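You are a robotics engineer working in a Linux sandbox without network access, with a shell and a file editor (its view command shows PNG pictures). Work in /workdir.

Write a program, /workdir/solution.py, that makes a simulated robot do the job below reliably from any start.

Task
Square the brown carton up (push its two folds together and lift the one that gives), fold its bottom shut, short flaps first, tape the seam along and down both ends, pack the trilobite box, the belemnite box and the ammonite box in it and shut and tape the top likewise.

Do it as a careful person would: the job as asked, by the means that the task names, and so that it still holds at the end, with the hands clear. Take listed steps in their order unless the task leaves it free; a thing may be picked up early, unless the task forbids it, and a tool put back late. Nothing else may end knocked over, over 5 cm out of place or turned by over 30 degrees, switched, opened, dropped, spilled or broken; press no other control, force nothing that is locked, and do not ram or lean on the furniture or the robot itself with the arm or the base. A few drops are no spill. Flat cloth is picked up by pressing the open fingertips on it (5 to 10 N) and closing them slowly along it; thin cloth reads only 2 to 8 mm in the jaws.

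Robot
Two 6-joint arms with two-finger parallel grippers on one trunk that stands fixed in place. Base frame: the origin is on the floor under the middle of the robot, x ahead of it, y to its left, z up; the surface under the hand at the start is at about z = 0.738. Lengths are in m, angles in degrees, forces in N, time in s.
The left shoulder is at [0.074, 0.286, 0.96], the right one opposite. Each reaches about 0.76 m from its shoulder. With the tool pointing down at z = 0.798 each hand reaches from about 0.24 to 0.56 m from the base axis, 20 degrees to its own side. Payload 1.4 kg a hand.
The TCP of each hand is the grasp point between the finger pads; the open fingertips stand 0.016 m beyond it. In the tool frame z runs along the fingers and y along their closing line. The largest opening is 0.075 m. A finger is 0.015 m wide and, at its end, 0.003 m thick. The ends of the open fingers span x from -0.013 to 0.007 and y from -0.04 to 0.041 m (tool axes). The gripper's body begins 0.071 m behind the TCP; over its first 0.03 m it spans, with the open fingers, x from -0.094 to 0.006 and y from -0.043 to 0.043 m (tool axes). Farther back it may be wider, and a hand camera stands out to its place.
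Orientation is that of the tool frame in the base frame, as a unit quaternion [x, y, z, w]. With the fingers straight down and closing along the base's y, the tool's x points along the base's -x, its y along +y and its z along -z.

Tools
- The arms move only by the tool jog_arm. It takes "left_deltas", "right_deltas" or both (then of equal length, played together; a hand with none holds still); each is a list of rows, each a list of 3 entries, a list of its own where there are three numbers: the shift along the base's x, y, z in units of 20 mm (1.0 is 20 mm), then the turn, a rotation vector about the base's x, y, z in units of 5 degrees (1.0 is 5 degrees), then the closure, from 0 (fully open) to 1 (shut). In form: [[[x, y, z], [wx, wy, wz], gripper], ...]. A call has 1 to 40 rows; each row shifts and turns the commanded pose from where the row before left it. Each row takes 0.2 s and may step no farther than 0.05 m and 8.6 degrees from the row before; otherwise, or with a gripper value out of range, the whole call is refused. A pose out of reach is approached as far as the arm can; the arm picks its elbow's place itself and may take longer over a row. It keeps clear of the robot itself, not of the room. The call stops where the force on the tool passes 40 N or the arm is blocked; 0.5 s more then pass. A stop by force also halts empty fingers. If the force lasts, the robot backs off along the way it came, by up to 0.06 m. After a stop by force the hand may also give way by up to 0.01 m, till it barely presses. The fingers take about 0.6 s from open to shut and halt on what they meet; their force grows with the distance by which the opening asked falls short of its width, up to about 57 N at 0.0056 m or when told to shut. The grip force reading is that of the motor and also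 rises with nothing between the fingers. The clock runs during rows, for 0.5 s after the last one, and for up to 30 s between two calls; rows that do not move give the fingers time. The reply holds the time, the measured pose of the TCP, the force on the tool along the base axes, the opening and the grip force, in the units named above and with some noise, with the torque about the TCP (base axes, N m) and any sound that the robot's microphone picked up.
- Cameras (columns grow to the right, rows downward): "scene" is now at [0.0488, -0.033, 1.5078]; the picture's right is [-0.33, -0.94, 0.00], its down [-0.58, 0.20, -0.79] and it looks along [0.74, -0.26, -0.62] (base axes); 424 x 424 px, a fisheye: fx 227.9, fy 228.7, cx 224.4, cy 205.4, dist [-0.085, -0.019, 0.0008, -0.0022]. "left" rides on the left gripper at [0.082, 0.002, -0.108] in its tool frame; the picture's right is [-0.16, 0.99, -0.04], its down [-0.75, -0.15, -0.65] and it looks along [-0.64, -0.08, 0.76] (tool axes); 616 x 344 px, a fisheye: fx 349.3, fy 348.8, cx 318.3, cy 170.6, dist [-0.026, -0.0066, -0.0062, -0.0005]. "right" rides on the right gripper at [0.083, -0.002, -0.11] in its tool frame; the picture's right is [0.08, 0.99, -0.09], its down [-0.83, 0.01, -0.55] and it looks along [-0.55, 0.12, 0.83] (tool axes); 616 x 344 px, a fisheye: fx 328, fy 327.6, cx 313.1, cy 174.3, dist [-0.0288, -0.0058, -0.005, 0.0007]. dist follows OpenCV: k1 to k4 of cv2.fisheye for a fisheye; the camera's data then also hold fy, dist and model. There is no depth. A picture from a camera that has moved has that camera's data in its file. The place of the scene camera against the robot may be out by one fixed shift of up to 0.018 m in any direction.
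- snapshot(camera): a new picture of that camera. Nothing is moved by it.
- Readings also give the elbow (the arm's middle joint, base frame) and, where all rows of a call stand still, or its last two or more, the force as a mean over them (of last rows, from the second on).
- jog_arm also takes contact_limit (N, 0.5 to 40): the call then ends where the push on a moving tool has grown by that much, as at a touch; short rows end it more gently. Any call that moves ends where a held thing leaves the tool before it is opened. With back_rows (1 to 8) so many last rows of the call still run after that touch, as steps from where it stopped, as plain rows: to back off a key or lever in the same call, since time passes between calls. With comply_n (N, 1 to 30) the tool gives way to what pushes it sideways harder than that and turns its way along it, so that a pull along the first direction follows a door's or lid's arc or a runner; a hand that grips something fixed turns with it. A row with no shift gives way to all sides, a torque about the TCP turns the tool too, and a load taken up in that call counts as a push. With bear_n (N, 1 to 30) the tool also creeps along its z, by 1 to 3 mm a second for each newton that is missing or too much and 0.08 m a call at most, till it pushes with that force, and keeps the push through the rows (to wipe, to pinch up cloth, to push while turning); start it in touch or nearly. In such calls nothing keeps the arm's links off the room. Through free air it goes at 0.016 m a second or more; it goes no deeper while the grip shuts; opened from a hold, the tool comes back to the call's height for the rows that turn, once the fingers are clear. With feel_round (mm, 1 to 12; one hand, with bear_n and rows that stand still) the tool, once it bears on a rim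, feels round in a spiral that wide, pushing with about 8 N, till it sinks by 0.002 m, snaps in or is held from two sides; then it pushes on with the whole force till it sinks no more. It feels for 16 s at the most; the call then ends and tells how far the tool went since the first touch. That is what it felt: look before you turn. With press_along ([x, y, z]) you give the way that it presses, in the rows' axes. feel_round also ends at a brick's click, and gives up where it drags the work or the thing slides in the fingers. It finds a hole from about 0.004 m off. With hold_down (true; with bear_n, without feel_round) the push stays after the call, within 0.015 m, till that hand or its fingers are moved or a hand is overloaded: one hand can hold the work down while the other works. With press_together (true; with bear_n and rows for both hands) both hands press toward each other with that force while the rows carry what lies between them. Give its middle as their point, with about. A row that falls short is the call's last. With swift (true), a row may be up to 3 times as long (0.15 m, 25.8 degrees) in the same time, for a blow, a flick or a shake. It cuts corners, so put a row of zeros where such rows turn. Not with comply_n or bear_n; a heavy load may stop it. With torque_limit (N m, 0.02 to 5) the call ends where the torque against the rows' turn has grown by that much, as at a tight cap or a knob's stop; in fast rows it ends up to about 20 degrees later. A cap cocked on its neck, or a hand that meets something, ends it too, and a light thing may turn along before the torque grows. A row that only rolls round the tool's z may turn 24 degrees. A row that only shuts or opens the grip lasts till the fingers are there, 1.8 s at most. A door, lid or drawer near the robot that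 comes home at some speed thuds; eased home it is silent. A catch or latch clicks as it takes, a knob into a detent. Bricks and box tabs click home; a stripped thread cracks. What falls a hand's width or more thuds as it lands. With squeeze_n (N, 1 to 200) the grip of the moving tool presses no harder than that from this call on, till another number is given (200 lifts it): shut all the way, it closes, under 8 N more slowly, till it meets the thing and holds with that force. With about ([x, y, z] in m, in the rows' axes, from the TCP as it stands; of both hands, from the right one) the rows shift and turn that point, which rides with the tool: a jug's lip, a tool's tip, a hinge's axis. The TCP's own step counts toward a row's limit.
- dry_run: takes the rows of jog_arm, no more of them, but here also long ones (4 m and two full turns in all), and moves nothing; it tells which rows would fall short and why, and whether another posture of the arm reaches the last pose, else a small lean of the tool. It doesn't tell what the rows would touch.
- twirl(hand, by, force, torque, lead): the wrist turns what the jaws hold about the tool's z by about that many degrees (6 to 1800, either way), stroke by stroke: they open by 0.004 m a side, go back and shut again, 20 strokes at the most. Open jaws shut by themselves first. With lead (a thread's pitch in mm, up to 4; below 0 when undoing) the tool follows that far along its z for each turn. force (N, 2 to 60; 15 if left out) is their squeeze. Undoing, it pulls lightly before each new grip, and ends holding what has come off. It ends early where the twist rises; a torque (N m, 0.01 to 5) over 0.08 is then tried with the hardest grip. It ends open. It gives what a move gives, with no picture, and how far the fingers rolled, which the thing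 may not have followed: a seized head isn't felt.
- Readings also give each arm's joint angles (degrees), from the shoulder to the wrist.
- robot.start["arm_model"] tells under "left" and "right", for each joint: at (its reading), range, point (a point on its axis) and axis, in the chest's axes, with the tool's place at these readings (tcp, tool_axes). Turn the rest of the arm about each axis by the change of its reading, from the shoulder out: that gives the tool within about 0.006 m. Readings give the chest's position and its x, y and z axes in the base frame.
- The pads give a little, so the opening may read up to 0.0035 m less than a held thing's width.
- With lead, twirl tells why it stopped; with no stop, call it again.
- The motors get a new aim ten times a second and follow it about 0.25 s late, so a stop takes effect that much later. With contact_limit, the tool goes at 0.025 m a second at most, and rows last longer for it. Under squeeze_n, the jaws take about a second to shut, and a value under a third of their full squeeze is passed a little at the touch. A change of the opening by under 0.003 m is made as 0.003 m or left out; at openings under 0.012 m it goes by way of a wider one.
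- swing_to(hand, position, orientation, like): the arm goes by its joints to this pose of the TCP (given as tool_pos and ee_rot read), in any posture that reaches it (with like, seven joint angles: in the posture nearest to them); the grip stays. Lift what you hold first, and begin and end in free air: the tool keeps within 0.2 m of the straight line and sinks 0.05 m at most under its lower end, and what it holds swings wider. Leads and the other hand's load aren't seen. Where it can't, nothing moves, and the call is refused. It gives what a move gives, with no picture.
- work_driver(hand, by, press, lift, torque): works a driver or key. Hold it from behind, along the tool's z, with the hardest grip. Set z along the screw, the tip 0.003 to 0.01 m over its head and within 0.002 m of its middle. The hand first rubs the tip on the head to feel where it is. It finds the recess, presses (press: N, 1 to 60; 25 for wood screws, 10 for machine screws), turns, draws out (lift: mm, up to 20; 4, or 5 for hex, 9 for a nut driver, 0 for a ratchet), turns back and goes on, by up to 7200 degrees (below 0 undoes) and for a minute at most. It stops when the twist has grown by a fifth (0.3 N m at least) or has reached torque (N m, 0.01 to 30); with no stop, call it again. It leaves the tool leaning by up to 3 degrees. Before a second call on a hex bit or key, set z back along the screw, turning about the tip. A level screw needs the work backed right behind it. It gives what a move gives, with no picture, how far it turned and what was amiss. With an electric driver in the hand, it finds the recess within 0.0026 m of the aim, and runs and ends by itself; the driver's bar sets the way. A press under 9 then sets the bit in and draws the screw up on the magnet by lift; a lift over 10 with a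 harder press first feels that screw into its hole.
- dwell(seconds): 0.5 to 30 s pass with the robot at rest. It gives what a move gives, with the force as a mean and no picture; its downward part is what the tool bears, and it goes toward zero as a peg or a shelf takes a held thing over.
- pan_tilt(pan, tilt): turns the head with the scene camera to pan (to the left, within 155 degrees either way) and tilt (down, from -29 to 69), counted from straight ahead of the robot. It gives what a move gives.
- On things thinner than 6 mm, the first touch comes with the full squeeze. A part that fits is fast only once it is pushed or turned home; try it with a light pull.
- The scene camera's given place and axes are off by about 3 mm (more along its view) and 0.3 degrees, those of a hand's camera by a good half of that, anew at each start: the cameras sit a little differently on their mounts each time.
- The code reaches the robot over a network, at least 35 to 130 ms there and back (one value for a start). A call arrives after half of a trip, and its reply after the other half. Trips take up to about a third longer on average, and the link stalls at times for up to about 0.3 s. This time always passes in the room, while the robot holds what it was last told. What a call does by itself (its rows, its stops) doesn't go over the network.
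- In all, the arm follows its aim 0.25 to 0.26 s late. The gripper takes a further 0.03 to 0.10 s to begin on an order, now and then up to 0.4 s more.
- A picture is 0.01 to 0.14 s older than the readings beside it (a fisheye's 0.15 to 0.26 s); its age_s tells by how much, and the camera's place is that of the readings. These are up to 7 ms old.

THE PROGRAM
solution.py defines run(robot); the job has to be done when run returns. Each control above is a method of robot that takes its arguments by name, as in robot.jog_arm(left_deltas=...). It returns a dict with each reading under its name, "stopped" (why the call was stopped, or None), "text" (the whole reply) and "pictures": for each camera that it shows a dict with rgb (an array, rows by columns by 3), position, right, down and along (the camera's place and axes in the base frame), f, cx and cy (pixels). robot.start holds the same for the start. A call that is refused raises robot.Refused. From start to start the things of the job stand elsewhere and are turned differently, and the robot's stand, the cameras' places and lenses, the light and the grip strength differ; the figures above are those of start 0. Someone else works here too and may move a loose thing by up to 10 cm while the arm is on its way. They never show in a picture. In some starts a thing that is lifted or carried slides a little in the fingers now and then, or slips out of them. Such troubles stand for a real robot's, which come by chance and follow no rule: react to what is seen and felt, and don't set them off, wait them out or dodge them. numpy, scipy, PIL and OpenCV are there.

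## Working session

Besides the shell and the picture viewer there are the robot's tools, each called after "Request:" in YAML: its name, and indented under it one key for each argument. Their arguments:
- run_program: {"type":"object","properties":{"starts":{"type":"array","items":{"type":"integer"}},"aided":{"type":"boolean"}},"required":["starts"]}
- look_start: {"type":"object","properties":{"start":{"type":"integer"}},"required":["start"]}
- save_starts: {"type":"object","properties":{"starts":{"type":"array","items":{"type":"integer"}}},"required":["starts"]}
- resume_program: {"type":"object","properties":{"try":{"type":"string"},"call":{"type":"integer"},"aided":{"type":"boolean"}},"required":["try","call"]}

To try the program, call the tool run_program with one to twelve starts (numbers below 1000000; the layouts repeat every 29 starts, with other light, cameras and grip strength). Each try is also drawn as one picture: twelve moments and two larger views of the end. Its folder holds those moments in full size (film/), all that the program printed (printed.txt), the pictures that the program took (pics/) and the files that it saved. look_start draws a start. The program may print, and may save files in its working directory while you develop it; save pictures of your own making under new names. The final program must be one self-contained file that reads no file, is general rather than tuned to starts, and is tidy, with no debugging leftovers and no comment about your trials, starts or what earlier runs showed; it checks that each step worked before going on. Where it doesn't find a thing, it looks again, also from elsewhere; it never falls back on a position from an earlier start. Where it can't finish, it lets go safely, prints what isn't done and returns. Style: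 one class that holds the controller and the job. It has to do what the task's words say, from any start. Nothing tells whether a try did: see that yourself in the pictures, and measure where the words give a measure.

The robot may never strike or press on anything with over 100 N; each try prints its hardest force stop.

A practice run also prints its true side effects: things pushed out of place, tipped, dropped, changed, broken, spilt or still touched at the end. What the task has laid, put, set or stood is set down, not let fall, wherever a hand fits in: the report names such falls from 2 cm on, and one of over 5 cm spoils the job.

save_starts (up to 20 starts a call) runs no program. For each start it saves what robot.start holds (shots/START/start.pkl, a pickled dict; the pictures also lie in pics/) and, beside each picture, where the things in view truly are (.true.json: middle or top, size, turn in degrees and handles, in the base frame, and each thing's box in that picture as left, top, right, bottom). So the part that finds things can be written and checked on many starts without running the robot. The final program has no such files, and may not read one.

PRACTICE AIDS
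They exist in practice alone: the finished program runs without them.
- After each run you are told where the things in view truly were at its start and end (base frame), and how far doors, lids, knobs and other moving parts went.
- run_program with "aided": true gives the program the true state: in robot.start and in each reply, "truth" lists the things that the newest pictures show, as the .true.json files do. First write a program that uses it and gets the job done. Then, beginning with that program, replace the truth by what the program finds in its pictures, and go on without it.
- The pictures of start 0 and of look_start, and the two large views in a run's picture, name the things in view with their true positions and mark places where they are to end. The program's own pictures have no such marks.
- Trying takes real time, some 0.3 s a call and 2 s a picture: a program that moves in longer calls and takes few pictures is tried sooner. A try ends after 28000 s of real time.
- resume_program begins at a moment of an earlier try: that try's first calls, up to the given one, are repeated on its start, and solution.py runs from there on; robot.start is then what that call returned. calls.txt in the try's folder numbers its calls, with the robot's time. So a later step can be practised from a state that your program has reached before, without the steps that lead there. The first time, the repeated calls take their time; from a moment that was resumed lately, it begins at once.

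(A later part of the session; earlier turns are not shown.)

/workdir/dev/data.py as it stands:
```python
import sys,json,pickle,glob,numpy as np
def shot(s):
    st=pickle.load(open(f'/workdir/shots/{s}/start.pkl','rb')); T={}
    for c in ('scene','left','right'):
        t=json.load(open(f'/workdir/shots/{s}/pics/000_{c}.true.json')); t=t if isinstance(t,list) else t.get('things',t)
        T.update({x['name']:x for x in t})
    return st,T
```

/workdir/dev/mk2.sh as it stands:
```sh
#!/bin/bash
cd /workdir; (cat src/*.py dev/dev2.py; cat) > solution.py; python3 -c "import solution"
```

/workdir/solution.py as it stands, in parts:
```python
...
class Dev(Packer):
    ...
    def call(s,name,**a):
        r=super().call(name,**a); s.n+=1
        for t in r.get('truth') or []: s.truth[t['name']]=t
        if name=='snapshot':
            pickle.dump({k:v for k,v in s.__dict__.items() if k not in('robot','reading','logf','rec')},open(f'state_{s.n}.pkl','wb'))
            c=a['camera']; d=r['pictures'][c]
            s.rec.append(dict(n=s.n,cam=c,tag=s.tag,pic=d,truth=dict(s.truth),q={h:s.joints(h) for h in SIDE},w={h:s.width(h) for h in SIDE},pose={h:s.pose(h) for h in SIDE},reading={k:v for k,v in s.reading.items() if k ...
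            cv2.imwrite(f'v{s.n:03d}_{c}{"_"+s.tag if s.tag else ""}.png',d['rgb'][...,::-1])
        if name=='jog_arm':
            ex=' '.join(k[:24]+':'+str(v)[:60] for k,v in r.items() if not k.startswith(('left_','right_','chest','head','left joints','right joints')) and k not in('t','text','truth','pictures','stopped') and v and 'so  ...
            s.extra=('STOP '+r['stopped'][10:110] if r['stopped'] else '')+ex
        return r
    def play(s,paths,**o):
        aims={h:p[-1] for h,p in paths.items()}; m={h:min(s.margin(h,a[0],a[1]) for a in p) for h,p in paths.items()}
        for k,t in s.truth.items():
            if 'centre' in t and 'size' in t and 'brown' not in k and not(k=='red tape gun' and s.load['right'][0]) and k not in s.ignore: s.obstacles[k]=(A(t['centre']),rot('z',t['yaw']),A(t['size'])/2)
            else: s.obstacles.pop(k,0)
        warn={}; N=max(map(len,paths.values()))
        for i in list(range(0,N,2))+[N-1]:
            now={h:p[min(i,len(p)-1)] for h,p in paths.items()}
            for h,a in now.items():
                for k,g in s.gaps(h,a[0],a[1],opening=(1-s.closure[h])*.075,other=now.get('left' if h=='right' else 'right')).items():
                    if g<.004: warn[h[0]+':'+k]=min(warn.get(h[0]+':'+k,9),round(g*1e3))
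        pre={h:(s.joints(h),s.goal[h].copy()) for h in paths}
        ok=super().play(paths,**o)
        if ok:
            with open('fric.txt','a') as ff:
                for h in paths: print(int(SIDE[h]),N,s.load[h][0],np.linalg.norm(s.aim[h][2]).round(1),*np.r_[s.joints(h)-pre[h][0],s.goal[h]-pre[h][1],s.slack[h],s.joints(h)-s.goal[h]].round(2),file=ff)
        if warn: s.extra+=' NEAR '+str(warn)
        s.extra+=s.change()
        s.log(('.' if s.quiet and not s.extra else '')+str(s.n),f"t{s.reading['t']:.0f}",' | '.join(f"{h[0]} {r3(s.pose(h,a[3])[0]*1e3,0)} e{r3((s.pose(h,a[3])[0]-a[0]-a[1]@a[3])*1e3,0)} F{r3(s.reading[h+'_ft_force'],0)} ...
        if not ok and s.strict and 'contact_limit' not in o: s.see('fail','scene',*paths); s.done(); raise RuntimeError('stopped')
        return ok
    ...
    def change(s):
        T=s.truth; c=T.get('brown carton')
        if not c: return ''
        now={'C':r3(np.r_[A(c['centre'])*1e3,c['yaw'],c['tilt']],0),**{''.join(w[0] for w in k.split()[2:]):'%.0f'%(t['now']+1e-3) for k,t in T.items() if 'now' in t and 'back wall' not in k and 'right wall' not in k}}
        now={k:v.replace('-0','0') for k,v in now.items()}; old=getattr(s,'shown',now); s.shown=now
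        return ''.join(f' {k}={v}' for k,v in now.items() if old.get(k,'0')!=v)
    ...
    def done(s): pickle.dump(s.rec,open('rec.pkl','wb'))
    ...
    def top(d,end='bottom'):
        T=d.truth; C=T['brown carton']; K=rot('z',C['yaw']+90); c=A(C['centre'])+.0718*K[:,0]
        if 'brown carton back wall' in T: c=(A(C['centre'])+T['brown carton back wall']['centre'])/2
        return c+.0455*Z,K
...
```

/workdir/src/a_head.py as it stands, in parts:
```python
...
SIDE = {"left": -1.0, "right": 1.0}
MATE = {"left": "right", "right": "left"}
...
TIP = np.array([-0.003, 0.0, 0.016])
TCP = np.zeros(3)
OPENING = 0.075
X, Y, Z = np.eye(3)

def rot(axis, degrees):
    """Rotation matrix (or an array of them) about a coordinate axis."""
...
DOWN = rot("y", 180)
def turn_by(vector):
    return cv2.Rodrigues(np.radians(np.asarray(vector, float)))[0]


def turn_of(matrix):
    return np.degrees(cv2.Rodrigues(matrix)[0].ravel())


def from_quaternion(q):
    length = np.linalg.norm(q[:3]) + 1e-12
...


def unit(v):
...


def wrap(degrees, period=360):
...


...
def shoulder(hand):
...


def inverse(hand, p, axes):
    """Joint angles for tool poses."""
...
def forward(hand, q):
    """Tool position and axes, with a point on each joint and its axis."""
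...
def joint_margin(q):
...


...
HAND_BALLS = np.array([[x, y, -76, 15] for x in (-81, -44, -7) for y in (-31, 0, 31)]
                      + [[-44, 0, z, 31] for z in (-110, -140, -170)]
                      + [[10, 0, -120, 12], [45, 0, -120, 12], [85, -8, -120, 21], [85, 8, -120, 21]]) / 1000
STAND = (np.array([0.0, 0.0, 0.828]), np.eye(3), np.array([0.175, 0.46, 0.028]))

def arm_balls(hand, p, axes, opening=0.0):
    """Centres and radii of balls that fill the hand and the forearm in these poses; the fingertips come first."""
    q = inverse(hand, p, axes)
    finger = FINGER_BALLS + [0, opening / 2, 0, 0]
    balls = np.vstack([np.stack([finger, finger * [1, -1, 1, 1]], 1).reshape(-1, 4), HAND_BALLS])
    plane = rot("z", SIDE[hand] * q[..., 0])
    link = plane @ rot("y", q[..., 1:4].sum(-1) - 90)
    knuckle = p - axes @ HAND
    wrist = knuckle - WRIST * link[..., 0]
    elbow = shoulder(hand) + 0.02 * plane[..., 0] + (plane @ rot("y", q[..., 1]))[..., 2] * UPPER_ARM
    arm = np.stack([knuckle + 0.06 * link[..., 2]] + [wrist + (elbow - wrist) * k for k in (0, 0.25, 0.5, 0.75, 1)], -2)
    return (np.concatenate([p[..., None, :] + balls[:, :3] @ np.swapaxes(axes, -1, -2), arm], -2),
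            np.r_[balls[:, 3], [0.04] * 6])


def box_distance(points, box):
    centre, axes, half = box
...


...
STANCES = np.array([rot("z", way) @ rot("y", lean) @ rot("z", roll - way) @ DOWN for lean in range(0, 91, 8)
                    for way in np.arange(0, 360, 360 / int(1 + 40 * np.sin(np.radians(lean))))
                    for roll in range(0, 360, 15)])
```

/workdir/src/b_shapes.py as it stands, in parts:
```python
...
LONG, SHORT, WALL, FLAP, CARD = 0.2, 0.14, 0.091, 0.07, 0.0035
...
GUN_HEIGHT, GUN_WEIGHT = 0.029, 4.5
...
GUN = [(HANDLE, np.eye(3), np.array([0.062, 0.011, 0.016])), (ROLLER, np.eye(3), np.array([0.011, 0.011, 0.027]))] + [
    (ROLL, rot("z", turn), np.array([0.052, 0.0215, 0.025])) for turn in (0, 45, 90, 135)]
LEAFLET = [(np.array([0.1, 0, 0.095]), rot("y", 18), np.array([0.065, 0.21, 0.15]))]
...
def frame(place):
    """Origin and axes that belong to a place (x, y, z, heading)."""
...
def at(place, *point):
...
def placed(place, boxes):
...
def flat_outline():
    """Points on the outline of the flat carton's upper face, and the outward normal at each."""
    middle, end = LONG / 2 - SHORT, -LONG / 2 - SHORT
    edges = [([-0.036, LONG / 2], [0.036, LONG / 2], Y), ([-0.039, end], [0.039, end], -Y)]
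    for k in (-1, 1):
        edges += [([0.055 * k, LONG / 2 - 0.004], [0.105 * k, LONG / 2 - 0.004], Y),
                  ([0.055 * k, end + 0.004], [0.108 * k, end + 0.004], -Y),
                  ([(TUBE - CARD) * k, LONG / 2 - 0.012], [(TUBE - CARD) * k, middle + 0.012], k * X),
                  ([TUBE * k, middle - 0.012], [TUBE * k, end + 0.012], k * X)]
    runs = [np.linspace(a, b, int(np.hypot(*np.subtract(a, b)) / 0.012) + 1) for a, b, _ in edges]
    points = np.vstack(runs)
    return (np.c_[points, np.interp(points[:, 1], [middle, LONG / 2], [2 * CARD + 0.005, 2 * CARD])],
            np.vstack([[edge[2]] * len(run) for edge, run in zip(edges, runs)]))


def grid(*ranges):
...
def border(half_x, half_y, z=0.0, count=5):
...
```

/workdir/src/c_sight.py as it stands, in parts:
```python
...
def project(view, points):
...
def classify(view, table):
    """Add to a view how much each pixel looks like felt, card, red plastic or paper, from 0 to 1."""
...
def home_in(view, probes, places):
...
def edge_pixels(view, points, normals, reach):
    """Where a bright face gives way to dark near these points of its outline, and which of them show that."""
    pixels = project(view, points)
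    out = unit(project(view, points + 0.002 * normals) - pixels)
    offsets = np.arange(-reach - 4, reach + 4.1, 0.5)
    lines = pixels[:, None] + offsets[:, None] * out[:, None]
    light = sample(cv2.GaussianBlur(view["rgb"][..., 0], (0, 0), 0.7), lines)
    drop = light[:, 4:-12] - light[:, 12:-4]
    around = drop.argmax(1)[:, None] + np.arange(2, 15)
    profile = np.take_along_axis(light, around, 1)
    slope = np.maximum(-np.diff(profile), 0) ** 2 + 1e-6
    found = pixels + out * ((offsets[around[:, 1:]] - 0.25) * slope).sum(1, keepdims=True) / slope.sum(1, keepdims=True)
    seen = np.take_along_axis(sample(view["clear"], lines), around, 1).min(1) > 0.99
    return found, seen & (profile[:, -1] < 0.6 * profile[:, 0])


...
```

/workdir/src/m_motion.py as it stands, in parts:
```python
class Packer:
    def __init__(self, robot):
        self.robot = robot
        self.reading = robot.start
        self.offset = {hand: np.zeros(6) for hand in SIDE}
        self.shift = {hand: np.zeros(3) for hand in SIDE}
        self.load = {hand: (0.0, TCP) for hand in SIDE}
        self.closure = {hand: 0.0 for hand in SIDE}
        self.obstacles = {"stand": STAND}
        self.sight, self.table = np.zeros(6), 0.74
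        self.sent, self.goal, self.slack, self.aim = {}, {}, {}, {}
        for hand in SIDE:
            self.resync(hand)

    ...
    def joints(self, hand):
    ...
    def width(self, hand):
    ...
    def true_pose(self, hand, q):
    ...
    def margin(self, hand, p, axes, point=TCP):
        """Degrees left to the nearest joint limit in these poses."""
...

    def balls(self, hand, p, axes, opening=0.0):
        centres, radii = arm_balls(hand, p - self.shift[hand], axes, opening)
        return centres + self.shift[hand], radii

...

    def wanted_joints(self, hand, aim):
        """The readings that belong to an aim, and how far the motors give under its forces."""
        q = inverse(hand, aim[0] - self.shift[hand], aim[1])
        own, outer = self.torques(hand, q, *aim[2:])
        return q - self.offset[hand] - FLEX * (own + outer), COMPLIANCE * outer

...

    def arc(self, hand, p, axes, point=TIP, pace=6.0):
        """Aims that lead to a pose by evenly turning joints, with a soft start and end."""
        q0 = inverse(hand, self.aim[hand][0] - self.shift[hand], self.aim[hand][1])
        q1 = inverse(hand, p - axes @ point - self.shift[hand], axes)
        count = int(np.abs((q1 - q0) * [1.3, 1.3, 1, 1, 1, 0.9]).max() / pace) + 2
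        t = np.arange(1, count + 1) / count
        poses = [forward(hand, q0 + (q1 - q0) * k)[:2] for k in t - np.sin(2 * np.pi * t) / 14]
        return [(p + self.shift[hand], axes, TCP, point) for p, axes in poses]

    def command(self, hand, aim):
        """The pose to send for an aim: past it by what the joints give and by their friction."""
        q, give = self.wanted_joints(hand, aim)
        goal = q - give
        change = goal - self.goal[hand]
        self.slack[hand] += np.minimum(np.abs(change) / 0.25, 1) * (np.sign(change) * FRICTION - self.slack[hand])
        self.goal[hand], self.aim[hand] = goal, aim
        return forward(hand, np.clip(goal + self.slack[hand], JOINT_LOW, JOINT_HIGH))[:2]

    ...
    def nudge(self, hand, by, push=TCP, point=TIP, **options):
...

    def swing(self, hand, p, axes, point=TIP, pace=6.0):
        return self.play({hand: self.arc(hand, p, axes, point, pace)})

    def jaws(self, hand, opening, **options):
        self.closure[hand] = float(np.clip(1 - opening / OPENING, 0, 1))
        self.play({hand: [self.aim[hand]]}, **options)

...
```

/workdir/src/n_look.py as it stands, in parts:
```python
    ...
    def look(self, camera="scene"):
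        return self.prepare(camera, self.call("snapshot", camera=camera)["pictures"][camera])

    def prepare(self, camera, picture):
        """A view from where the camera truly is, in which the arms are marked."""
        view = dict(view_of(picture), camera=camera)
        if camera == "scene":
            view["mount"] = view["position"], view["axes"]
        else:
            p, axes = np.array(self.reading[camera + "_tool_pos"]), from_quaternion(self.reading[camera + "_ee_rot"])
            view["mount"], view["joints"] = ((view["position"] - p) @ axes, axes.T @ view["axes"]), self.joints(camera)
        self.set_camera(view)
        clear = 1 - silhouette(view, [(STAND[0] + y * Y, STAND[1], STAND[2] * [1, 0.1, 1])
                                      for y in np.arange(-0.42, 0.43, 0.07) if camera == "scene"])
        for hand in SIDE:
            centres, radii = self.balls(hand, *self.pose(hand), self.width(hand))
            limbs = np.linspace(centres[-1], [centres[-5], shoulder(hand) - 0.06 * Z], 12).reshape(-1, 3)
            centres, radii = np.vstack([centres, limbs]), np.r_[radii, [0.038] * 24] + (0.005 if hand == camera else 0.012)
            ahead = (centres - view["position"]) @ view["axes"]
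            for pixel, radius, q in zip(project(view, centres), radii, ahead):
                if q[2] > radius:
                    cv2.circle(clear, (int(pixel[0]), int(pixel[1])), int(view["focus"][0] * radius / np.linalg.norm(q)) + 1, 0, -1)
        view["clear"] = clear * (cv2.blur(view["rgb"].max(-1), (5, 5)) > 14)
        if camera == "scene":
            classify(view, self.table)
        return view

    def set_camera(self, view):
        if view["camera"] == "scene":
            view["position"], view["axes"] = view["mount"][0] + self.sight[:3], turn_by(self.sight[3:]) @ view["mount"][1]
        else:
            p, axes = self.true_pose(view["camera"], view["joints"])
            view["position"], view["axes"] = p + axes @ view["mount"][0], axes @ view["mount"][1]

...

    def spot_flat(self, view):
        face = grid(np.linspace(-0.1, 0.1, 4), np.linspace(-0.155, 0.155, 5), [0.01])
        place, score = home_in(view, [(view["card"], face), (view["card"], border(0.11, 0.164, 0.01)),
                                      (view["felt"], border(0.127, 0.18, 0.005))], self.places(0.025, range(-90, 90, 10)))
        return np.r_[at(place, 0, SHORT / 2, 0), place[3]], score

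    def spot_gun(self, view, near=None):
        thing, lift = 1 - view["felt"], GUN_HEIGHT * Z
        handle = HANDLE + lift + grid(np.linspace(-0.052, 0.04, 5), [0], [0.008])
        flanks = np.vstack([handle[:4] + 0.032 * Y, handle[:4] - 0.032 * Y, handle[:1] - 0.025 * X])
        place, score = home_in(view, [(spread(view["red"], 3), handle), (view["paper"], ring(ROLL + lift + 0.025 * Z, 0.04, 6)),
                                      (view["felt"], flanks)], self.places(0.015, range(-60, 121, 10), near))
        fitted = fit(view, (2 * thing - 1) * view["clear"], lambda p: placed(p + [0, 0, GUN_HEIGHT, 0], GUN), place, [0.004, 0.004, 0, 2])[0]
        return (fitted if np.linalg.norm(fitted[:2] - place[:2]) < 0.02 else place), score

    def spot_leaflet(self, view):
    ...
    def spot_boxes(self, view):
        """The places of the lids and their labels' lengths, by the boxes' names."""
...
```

View /tmp/a.png

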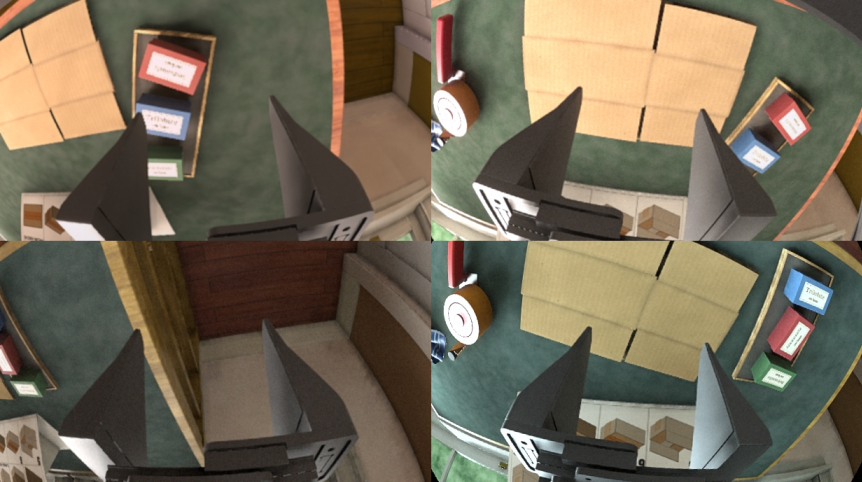

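```bash
cd /workdir && cp -r src /tmp/src_old && python3 - <<'E'
import re
def sub(f,a,b):
    s=open(f).read(); assert a in s,(f,a); open(f,'w').write(s.replace(a,b))
def between(f,a,b,new):
    s=open(f).read(); i=s.index(a); j=s.index(b,i); open(f,'w').write(s[:i]+new+s[j:])
f='src/a_head.py'
sub(f,"def arm_balls(hand, p, axes, opening=0.0):","def arm_balls(hand, p, axes, opening=0.0, cargo=()):")
sub(f,"reshape(-1, 4), HAND_BALLS])","reshape(-1, 4), HAND_BALLS, *cargo])")
f='src/m_motion.py'
sub(f,"class Packer:\n",'''class Trouble(Exception):
    """A step could not be done."""


class Packer:
''')
sub(f,'''        self.obstacles = {"stand": STAND}
        self.sight, self.table = np.zeros(6), 0.74
''','''        self.cargo = {hand: () for hand in SIDE}
        self.bracket = {hand: np.zeros(3) for hand in SIDE}
        self.obstacles = {"stand": [STAND]}
        self.sight, self.table = np.zeros(6), 0.74
''')
between(f,"    def balls(self","    def wanted_joints",'''    def balls(self, hand, p, axes, opening):
        centres, radii = arm_balls(hand, p - self.shift[hand], axes, opening, self.cargo[hand])
        return centres + self.shift[hand], radii

    def gaps(self, hand, p, axes, opening=0.0, other=False, touch=(), **instead):
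        """Room between the arm in these poses and the obstacles, of which the fingertips may touch some, and the other arm."""
        centres, radii = self.balls(hand, p, axes, opening)
        worth = np.clip(0.12 / np.linalg.norm(centres - (p + axes @ TIP)[..., None, :], axis=-1), 1, 3)
        room = {}
        for name, boxes in {**self.obstacles, **instead}.items():
            if boxes:
                gaps = (np.min([box_distance(centres, box) for box in boxes], 0) - radii) * worth
                room[name] = gaps[..., 8 * (name in touch):].min(-1)
        if other:
            theirs, sizes = self.balls(MATE[hand], *other[:2], self.width(MATE[hand]))
            apart = (centres ** 2).sum(-1)[..., None] - 2 * centres @ theirs.T + (theirs ** 2).sum(-1)
            room["arm"] = (np.sqrt(np.abs(apart)) - radii[:, None] - sizes).min((-1, -2))
        return room

    def ease(self, hand, p, axes, point=TIP, touch=("table", "carton"), **more):
        """How comfortable poses are: below 0 they can't be taken, at 1 there is room to spare."""
        p = p - axes @ point
        axes = np.broadcast_to(axes, p.shape + (3,))
        ease = np.minimum(self.margin(hand, p, axes) / 15, 1)
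        able = ease > -0.5
        if able.any():
            room = np.min(list(self.gaps(hand, p[able], axes[able], touch=touch, **more).values()), 0)
            ease[able] = np.minimum(ease[able], room / 0.025)
        ease[~able] -= 5
        return ease

''')
between(f,"    def arc(self","    def command(self",'''    def route(self, hand, p, axes, other):
        """Aims that lead to a pose by evenly turning joints, in a bow that clears the obstacles."""
        q0, q1 = (inverse(hand, end[0] - self.shift[hand], end[1]) for end in (self.aim[hand], (p, axes)))
        t = np.linspace(0, np.pi, 25)[:, None]
        plain, turns = map(np.array, zip(*[forward(hand, q)[:2] for q in q0 + (q1 - q0) * (1 - np.cos(t)) / 2]))
        inward, options = unit((shoulder(hand) - plain) * [1, 1, 0]), []
        opening = max(self.width(hand), (1 - self.closure[hand]) * OPENING)
        for rise, back in ((0, 0), (0.03, 0), (0.06, 0), (0.1, 0), (0.06, 0.05), (0.15, 0), (0.15, 0.06), (0.22, 0), (0.22, 0.1)):
            path = plain + self.shift[hand] + np.sin(t) * (rise * Z + back * inward)
            room = np.array([*self.gaps(hand, path, turns, opening, other).values(), self.margin(hand, path, turns) / 200])
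            options.append(((np.minimum(room[:, [0, -1]].min(1), 0.035) - room.min(1)).max(), path))
            if options[-1][0] < 0.005:
                break
        path = min(options, key=lambda option: option[0])[1]
        q = inverse(hand, path - self.shift[hand], turns)
        spins = [np.linalg.norm(turn_of(b @ a.T)) for a, b in zip(turns, turns[1:])]
        rows = np.max([np.linalg.norm(np.diff(path, axis=0), axis=1) * 175, spins, np.abs(np.diff(q, axis=0)).max(1)], 0)
        rows = np.r_[0, np.cumsum(rows)] / (5 if self.load[hand][0] else 6.7)
        t = np.linspace(0, 1, int(rows[-1]) + 3)[1:]
        q = np.transpose([np.interp((t - np.sin(2 * np.pi * t) / 25) * rows[-1], rows, joint) for joint in q.T])
        return [(p + self.shift[hand], axes, TCP, TIP) for p, axes in (forward(hand, row)[:2] for row in q)]

''')
between(f,"    def swing(self","    def jaws(self",'''    def travel(self, goals, point=TIP, pause=0):
        """Take a point of each hand's tool through free air to a position, with these axes."""
        for _ in range(2):
            paths = {hand: self.route(hand, p - axes @ point, axes, len(goals) == 1 and self.aim[MATE[hand]])
                     for hand, (p, axes) in goals.items()}
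            if self.play({hand: path + path[-1:] * pause for hand, path in paths.items()}):
                return
            for hand in goals:
                self.nudge(hand, 0.04 * Z)
        raise Trouble("the arm's way is blocked")

    def rest(self, *hands, out=35):
        """Take hands to the side, out of the scene camera's way."""
        self.travel({hand: (shoulder(hand) + rot("z", -out * SIDE[hand]) @ [0.27, 0, 0.03],
                            rot("z", -out * SIDE[hand]) @ rot("y", -15) @ DOWN) for hand in hands})

''')
f='src/n_look.py'
sub(f,'''        if camera == "scene":
            classify(view, self.table)
''','''        classify(view, self.table)
''')
sub(f,'p + axes @ view["mount"][0], axes','p + axes @ (view["mount"][0] + self.bracket[view["camera"]]), axes')
between(f,"    def spot_flat","    def spot_gun",'''    def spot_flat(self, view, near=None):
        """The place of the flat carton's middle, and how well it matches."""
        face = grid(np.linspace(-0.1, 0.1, 4), np.linspace(-0.155, 0.155, 5), [0.01])
        places = self.places(0.025, range(-60, 120, 10)) if near is None else self.places(0.01, near[3] + np.arange(-6, 7, 3), near, 0.06)
        return home_in(view, [(view["card"], face), (view["card"], border(0.11, 0.164, 0.01)),
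                              (view["felt"], border(0.127, 0.18, 0.005))], places)

''')
open(f,'a').write('''
    def vantages(self, hand, target, count):
        """Poses, as unlike as may be, from which a hand's camera overlooks a target."""
        gaze = unit([-0.5, 0, 0.87])
        stances = STANCES[STANCES @ gaze @ Z < -0.72]
        poses = np.vstack([target - stances @ (CAMERA + distance * gaze) for distance in (0.28, 0.37)])
        stances = np.vstack([stances, stances])
        q = inverse(hand, poses, stances)
        able = np.nonzero((joint_margin(q) > 10) & (np.abs(q[:, 5]) < 75))[0]
        ease = self.ease(hand, poses[able] - 0.03 * Z, stances[able], TCP, (), opening=OPENING)
        able = able[ease > ease.max() - 0.1]
        unlike = np.linalg.norm((q[able, None] - q[able]) * [1, 1, 1, 1, 1, 0.3], axis=-1)
        picks = [unlike.sum(1).argmax()]
        while len(picks) < count:
            picks.append(unlike[picks].min(0).argmax())
        return [(poses[i], stances[i]) for i in sorted(able[picks], key=lambda i: q[i, 4])]

    def calibrate(self, views, place):
        """Find the errors of both arms and of the cameras from their views of the flat carton, and its true place."""
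        points, normals = flat_outline()
        spreads = np.r_[0.02, 0.02, 0.01, 3, [0.009] * 3, [0.3] * 3,
                        ([0.8, 0.8, 0.8, 4, 1.2, 0.8] + [0.002] * 3 + [0.0015] * 3) * 2, [0.4] * 3]

        def adopt(guess):
            values = guess * spreads
            self.sight = values[4:10]
            for hand, own in zip(SIDE, values[10:34].reshape(2, 12)):
                home = shoulder(hand) + 0.25 * X
                self.offset[hand], self.shift[hand], self.bracket[hand] = own[:6], TCP, own[9:]
                self.shift[hand] = own[6:9] + home - self.true_pose(hand, inverse(hand, home, DOWN))[0]
            for view in views:
                self.set_camera(view)
            return place + values[:4], dict(zip(("scene", *SIDE), values[34:]))

        def misfit(guess):
            carton, halo = adopt(guess)
            off = np.concatenate([((project(view, at(carton, points[seen])) - pixels[seen]) * out[seen]).sum(1) + halo[view["camera"]]
                                  for view, (pixels, out, seen) in zip(views, edges)])
            return np.r_[guess, off / (1 + (off / reach * 4) ** 2) ** 0.35]

        guess, shown = np.zeros(len(spreads)), [self.spot_flat(view, place)[0] for view in views]
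        for reach in (10, 5, 3):
            edges = [edge_pixels(view, at(own, points), normals @ frame(own)[1].T, reach if view["camera"] in SIDE else 2)
                     for view, own in zip(views, shown)]
            result = least_squares(misfit, guess, max_nfev=12, ftol=1e-3)
            guess = result.x
            shown = [adopt(guess)[0]] * len(views)
        return shown[0], np.percentile(np.abs(result.fun[len(guess):]), 80)
''')
f='src/c_sight.py'
sub(f,"    return found, seen & (","    return found, out, seen & (")
sub(f,"and which of them show that.","the way out there, and which show it.")
f='src/b_shapes.py'
sub(f,"np.interp(points[:, 1], [middle, LONG / 2], [2 * CARD + 0.005, 2 * CARD])],","np.interp(points[:, 1], [middle, LONG / 2], [2 * CARD + 0.005, 2 * CARD])] + SHORT / 2 * Y,")
sub(f,"upper face, and the outward","upper face, from its middle, and the outward")
sub('src/a_head.py',"TCP = np.zeros(3)\n","TCP = np.zeros(3)\nCAMERA = np.array([0.082, 0.0, -0.109])\n")
E
cat > dev/dev3.py <<'E'


import pickle, glob, time, sys
A=np.array
def r3(v,n=3): return str(np.round(np.asarray(v,float),n).tolist()).replace('.0,',',').replace('.0]',']').replace(', ',',').replace('-0,','0,').replace('-0]','0]')
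def mm(p): p=A(p,float); return r3(np.r_[p[:3]*1e3,p[3:]],0)
class Dev(Packer):
    SKIP=('robot','reading','logf','recf')
    def __init__(s,robot,run=None,n=None):
        s.n=0; s.truth={}; s.extra=''
        super().__init__(robot)
        if run: s.__dict__.update(pickle.load(open(glob.glob(f'/workdir/runs/{run}*/st/{n}.pkl')[0],'rb')))
        s.logf=open('log.txt','w'); import os; os.makedirs('st',exist_ok=True)
        for t in robot.start.get('truth') or []: s.truth[t['name']]=t
    def log(s,*a): print(*a,file=s.logf,flush=True)
    def where(s):
        f=sys._getframe(2); o=[]
        while f:
            if f.f_code.co_name not in('call','play','look','run','<module>','wrapped') and 'self' in f.f_locals and f.f_locals['self'] is s: o.append(f.f_code.co_name)
            f=f.f_back
        return '<'.join(o[:2])
    def call(s,name,**a):
        r=super().call(name,**a); s.n+=1
        for t in r.get('truth') or []: s.truth[t['name']]=t
        if name in('snapshot','dwell'):
            st={k:v for k,v in s.__dict__.items() if k not in s.SKIP}
            if name=='snapshot':
                c=a['camera']; d=r['pictures'][c]; st['shot']=(c,d,{k:v for k,v in s.reading.items() if k not in('pictures','text','truth')},s.where())
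                cv2.imwrite(f'v{s.n:03d}_{c}.png',d['rgb'][...,::-1]); s.log('  #',s.n,c,s.where(),s.change())
            pickle.dump(st,open(f'st/{s.n}.pkl','wb'))
        if name=='jog_arm':
            ex=' '.join(k[:24]+':'+str(v)[:60] for k,v in r.items() if not k.startswith(('left_','right_','chest','head','left joints','right joints')) and k not in('t','text','truth','pictures','stopped') and v and 'so far' not in k)
            s.extra=('STOP '+r['stopped'][10:110] if r['stopped'] else '')+ex
        return r
    def play(s,paths,**o):
        aims={h:p[-1] for h,p in paths.items()}; warn={}
        for h,p in paths.items():
            P,R=A([a[0] for a in p]),A([a[1] for a in p]); m=s.margin(h,P,R).min()
            if m<0: warn[h[0]+':MARGIN']=round(m)
            for k,g in s.gaps(h,P,R,max(s.width(h)*bool(s.load[h][0]),(1-s.closure[h])*.075),len(paths)==1 and s.aim[MATE[h]],('table','carton','gun')).items():
                if g.min()<0 and (k!='carton' or 'travel' in s.where()): warn[h[0]+':'+k]=round(g.min()*1e3)
        ok=super().play(paths,**o)
        if warn: s.extra+=' NEAR '+str(warn)
        s.log(s.n,f"t{s.reading['t']:.0f}",s.where(),' | '.join(f"{h[0]} {mm(s.pose(h,a[3])[0])} e{mm(s.pose(h,a[3])[0]-a[0]-a[1]@a[3])} w{s.width(h)*1e3:.0f} q{r3(s.joints(h),0)}" for h,a in aims.items()),s.extra+s.change())
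        return ok
    def true_carton(s):
        T=s.truth; c=T['brown carton']; m=(A(c['centre'])+T['brown carton back wall']['centre'])/2 if 'brown carton back wall' in T else A(c['centre'])
        return np.r_[m,wrap(c['yaw']+90),c['tilt']]
    def change(s):
        T=s.truth
        if 'brown carton' not in T: return ''
        now={'C':mm(s.true_carton()),**{''.join(w[0] for w in k.split()[2:]):'%.0f'%(t['now']+1e-3) for k,t in T.items() if 'now' in t and 'back wall' not in k and 'right wall' not in k}}
        now.update({k.split()[-1][:3] if 'box' not in k else k[:3]:mm(np.r_[t['centre'],t.get('yaw',0),t.get('tilt',0)]) for k,t in T.items() if 'brown' not in k and 'centre' in t})
        now={k:v.replace('-0','0') for k,v in now.items()}; old=getattr(s,'shown',now); s.shown=now
        return ''.join(f' {k}={v}' for k,v in now.items() if old.get(k,v)!=v)
def traced(*names):
    def short(v):
        if isinstance(v,dict): return '{'+' '.join(f'{k[:4]}:{short(x)}' for k,x in v.items())+'}' if 'rgb' not in v else 'view'
        if isinstance(v,np.ndarray): return mm(v) if v.ndim==1 and len(v)>2 else 'z'+r3(v[:,2],2)+'x'+r3(v[:,0],2) if v.shape==(3,3) else r3(v) if v.size<3 else '..'
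        if isinstance(v,(tuple,list)): return '('+' '.join(map(short,v[:6]))+')'
        return '%.3g'%v if isinstance(v,(float,np.floating)) else str(v)[:12]
    for name in names:
        def make(name):
            def wrapped(s,*a,**k):
                t=time.process_time(); r=getattr(Packer,name)(s,*a,**k); t=time.process_time()-t
                s.log('!',name,short(r),'%.1fs'%t if t>.5 else ''); return r
            return wrapped
        setattr(Dev,name,make(name))
E
sed -i 's/dev2/dev3/' dev/mk2.sh
dev/mk2.sh <<'E'
traced('spot_gun','spot_leaflet','spot_board','spot_boxes','calibrate')
def run(robot):
    d=Dev(robot); d.rest(*SIDE,out=80); d.call('pan_tilt',pan=-20,tilt=58); v=d.look()
    pl,sc=d.spot_flat(v); d.log('! flat',mm(pl),sc,mm(d.true_carton()))
    d.obstacles['table']=[(A([.65,-.2,d.table-.05]),np.eye(3),A([.5,1,.05]))]
    d.obstacles['leaflet']=placed(d.spot_leaflet(v)[0],LEAFLET)
    d.obstacles['gun']=placed(d.spot_gun(v)[0]+[0,0,GUN_HEIGHT,0],GUN)
    d.obstacles['boxes']=[(b[0][:3]-.02*Z,rot('z',b[0][3]),A([.043,.027,.02])) for b in d.spot_boxes(v).values()]
    views=[v]
    for h in SIDE:
        for pose in d.vantages(h,pl[:3],5):
            d.travel({h:pose},TCP,2); views.append(d.look(h))
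        d.rest(h)
    d.look()
E
cat > dev/fake.py <<'E'
#!/usr/bin/env python3
"""fake.py start|runNNN : plays solution.py on a perfect kinematic robot, prints warnings"""
import sys,os,json,pickle,glob,numpy as np; sys.path[:0]=['/workdir','/workdir/dev']; os.makedirs('/tmp/fake',exist_ok=True); os.chdir('/tmp/fake')
import solution as S
from data import shot
from scipy.spatial.transform import Rotation as Rot
class Fake:
    Refused=ValueError
    def __init__(s,st,T):
        s.r=dict(st,truth=list(T.values()),stopped=None); s.pic=s.r.pop('pictures'); s.r.pop('arm_model',0); s.start=dict(s.r)
        s.c={h:(np.array(s.r[h+'_tool_pos']),S.from_quaternion(s.r[h+'_ee_rot'])) for h in S.SIDE}
    def jog_arm(s,**a):
        s.r['t']+=.65+.2*max(len(a.get(h+'_deltas',[])) for h in S.SIDE)
        for h in S.SIDE:
            for d,w,g in a.get(h+'_deltas',[]):
                p,R=s.c[h]; s.c[h]=p,R=p+np.array(d)*.02,S.turn_by(np.array(w)*5)@R
            if h+'_deltas' in a: s.r.update({h+'_tool_pos':p,h+'_ee_rot':Rot.from_matrix(R).as_quat(),h+'_joint angles':np.insert(S.inverse(h,p,R),2,0),h+'_grip_width':.075*(1-g)})
        return dict(s.r)
    def snapshot(s,camera): return dict(pictures={camera:s.pic[camera]})
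    def __getattr__(s,k): return lambda **a: dict(s.r)
if __name__=='__main__':
    S.Packer.miss=lambda *a,**k:np.zeros(3)
    S.run(Fake(*shot(int(sys.argv[1])))); print(open('log.txt').read())
E
time python3 dev/fake.py 16 | cut -c1-200
```

```text
1 t4 travel<rest l [102,566,992] e[-5,0,2] w75 q[-80,-7,104,66,91,-1] | r [102,-566,992] e[-5,0,2] w75 q[-80,-7,104,66,91,-1] 
  # 3 scene  
! flat [292,-172,740,3] 0.653121 [288,-182,740,2,0]
! spot_leaflet ([516,-77,740,6] 0.592) 
! spot_gun ([377,-501,740,-7] 0.864) 
! spot_boxes {tril:([356,93,785,-85] 0.0574) ammo:([287,73,785,87] 0.0572)} 
4 t10 travel l [337,-48,909] e[1,-5,-3] w75 q[27,46,85,54,25,69] 
  # 5 left  
6 t12 travel l [248,-107,847] e[-1,-1,4] w75 q[50,25,116,7,62,73] 
  # 7 left  
8 t16 travel l [243,-156,854] e[-2,2,-7] w75 q[62,57,45,74,84,61] 
  # 9 left  
10 t21 travel l [255,-30,909] e[0,0,5] w75 q[74,8,117,28,111,-52] 
  # 11 left  
12 t24 travel l [209,-148,940] e[-2,-2,-3] w75 q[92,46,64,71,139,-73] 
  # 13 left  
14 t31 travel<rest l [281,454,992] e[0,-1,2] w75 q[-35,-7,104,66,89,1] 
15 t35 travel r [283,-277,929] e[-2,6,-1] w75 q[-41,11,133,71,40,65] 
  # 16 right  
17 t40 travel r [224,-187,849] e[0,-1,-1] w75 q[19,-17,147,36,80,34] 
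  # 18 right  
19 t44 travel r [321,-210,859] e[0,0,-1] w75 q[28,25,101,70,92,-63] 
  # 20 right  
21 t49 travel r [164,-133,916] e[-2,-6,2] w75 q[61,-3,118,73,105,62] 
  # 22 right  
23 t55 travel r [206,-184,942] e[1,1,1] w75 q[94,-15,144,66,137,-50] 
  # 24 right  
25 t62 travel<rest r [287,-458,989] e[6,-3,-1] w75 q[-35,-5,102,66,89,1] 
  # 26 scene  

real	0m1.724s
user	0m1.750s
sys	0m0.215s
```

```bash
cd /workdir && sed -i 's/for distance in (0.28, 0.37)/for distance in (0.32, 0.41)/; s/& (np.abs(q\[:, 5\]) < 75))\[0\]/\& (np.abs(q[:, [0, 5]]).max(1) < 65))[0]/' src/n_look.py && sed -i 's/self.obstacles = {"stand": \[STAND\]}/self.obstacles = {"stand": [STAND, POST]}/' src/m_motion.py && sed -i 's/^STAND = .*/&\nPOST = (np.array([0.0, 0.0, 1.2]), np.eye(3), np.array([0.07, 0.07, 0.36]))/' src/a_head.py && sed -n '/^traced(/,$p' solution.py > /tmp/body.py && dev/mk2.sh < /tmp/body.py && for s in 21 28 18; do python3 dev/fake.py $s | grep -v '#\|spot' | cut -c1-120 | sed 's/e\[[^]]*\]//'; done
```

```text
1 t5 travel<rest l [105,566,991]  w75 q[-80,-7,104,66,90,-1] | r [102,-566,992] e[-5,0,2] w75 q[-80,-7,104,66,9
! flat [425,-108,740,40] 0.32512343 [428,-103,744,40,0]
4 t10 travel l [416,1,864]  w75 q[20,64,52,74,33,29] 
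6 t13 travel l [373,-2,864]  w75 q[22,33,110,12,37,63] 
8 t16 travel l [314,-14,964]  w75 q[39,20,84,60,71,40] 
10 t21 travel l [332,33,943]  w75 q[63,2,120,26,120,-65] 
12 t24 travel l [375,-69,894]  w75 q[65,49,59,66,123,-57] 
14 t30 travel<rest l [276,450,991]  w75 q[-35,-7,104,68,89,1] 
15 t34 travel r [342,-193,858]  w75 q[-16,24,141,8,25,64] 
17 t37 travel r [396,-152,897]  w75 q[6,38,77,75,60,32] 
19 t40 travel r [287,-141,958]  w75 q[12,-17,129,46,65,62] 
21 t46 travel r [303,-228,938]  w75 q[38,-27,139,40,110,-57] 
23 t49 travel r [360,-50,886]  w75 q[65,47,84,73,144,-59] 
25 t55 travel<rest r [281,-454,992]  w75 q[-35,-7,104,66,89,1] 

1 t5 travel<rest l [107,565,992]  w75 q[-80,-7,104,66,89,1] | r [106,-566,991] e[-1,0,1] w75 q[-80,-7,104,66,89
! flat [194,-190,740,2] 0.32469568 [520,4,756,90,0]
4 t10 travel l [265,-48,939]  w75 q[33,39,89,65,26,54] 
6 t13 travel l [177,-19,935]  w75 q[40,6,130,23,37,65] 
8 t15 travel l [167,-55,955]  w75 q[52,13,104,49,52,55] 
10 t19 travel l [247,-97,867]  w75 q[62,48,57,75,75,-44] 
12 t22 travel l [193,-23,941]  w75 q[62,15,91,63,77,-11] 
14 t26 travel<rest l [273,454,991]  w75 q[-35,-7,104,68,91,1] 
15 t29 travel r [210,-221,904]  w75 q[-17,5,133,71,59,50] 
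17 t34 travel r [216,-279,884]  w75 q[8,6,122,74,79,-55] 
19 t39 travel r [174,-154,903]  w75 q[33,-3,124,70,82,62] 
21 t45 travel r [237,-224,902]  w75 q[40,3,120,73,96,-65] 
23 t47 travel r [194,-232,904]  w75 q[62,-28,143,64,107,-58] 
25 t52 travel<rest r [282,-454,988]  w75 q[-35,-5,102,68,89,1] 
Traceback (most recent call last):
  File "/workdir/dev/fake.py", line 23, in <module>
    S.run(Fake(*shot(int(sys.argv[1])))); print(open('log.txt').read())
    ~~~~~^^^^^^^^^^^^^^^^^^^^^^^^^^^^^^^
  File "/workdir/solution.py", line 797, in run
    for pose in d.vantages(h,pl[:3],5):
                ~~~~~~~~~~^^^^^^^^^^^^
  File "/workdir/solution.py", line 681, in vantages
    able = able[ease > ease.max() - 0.1]
                       ~~~~~~~~^^
ValueError: zero-size array to reduction operation maximum which has no identity
```

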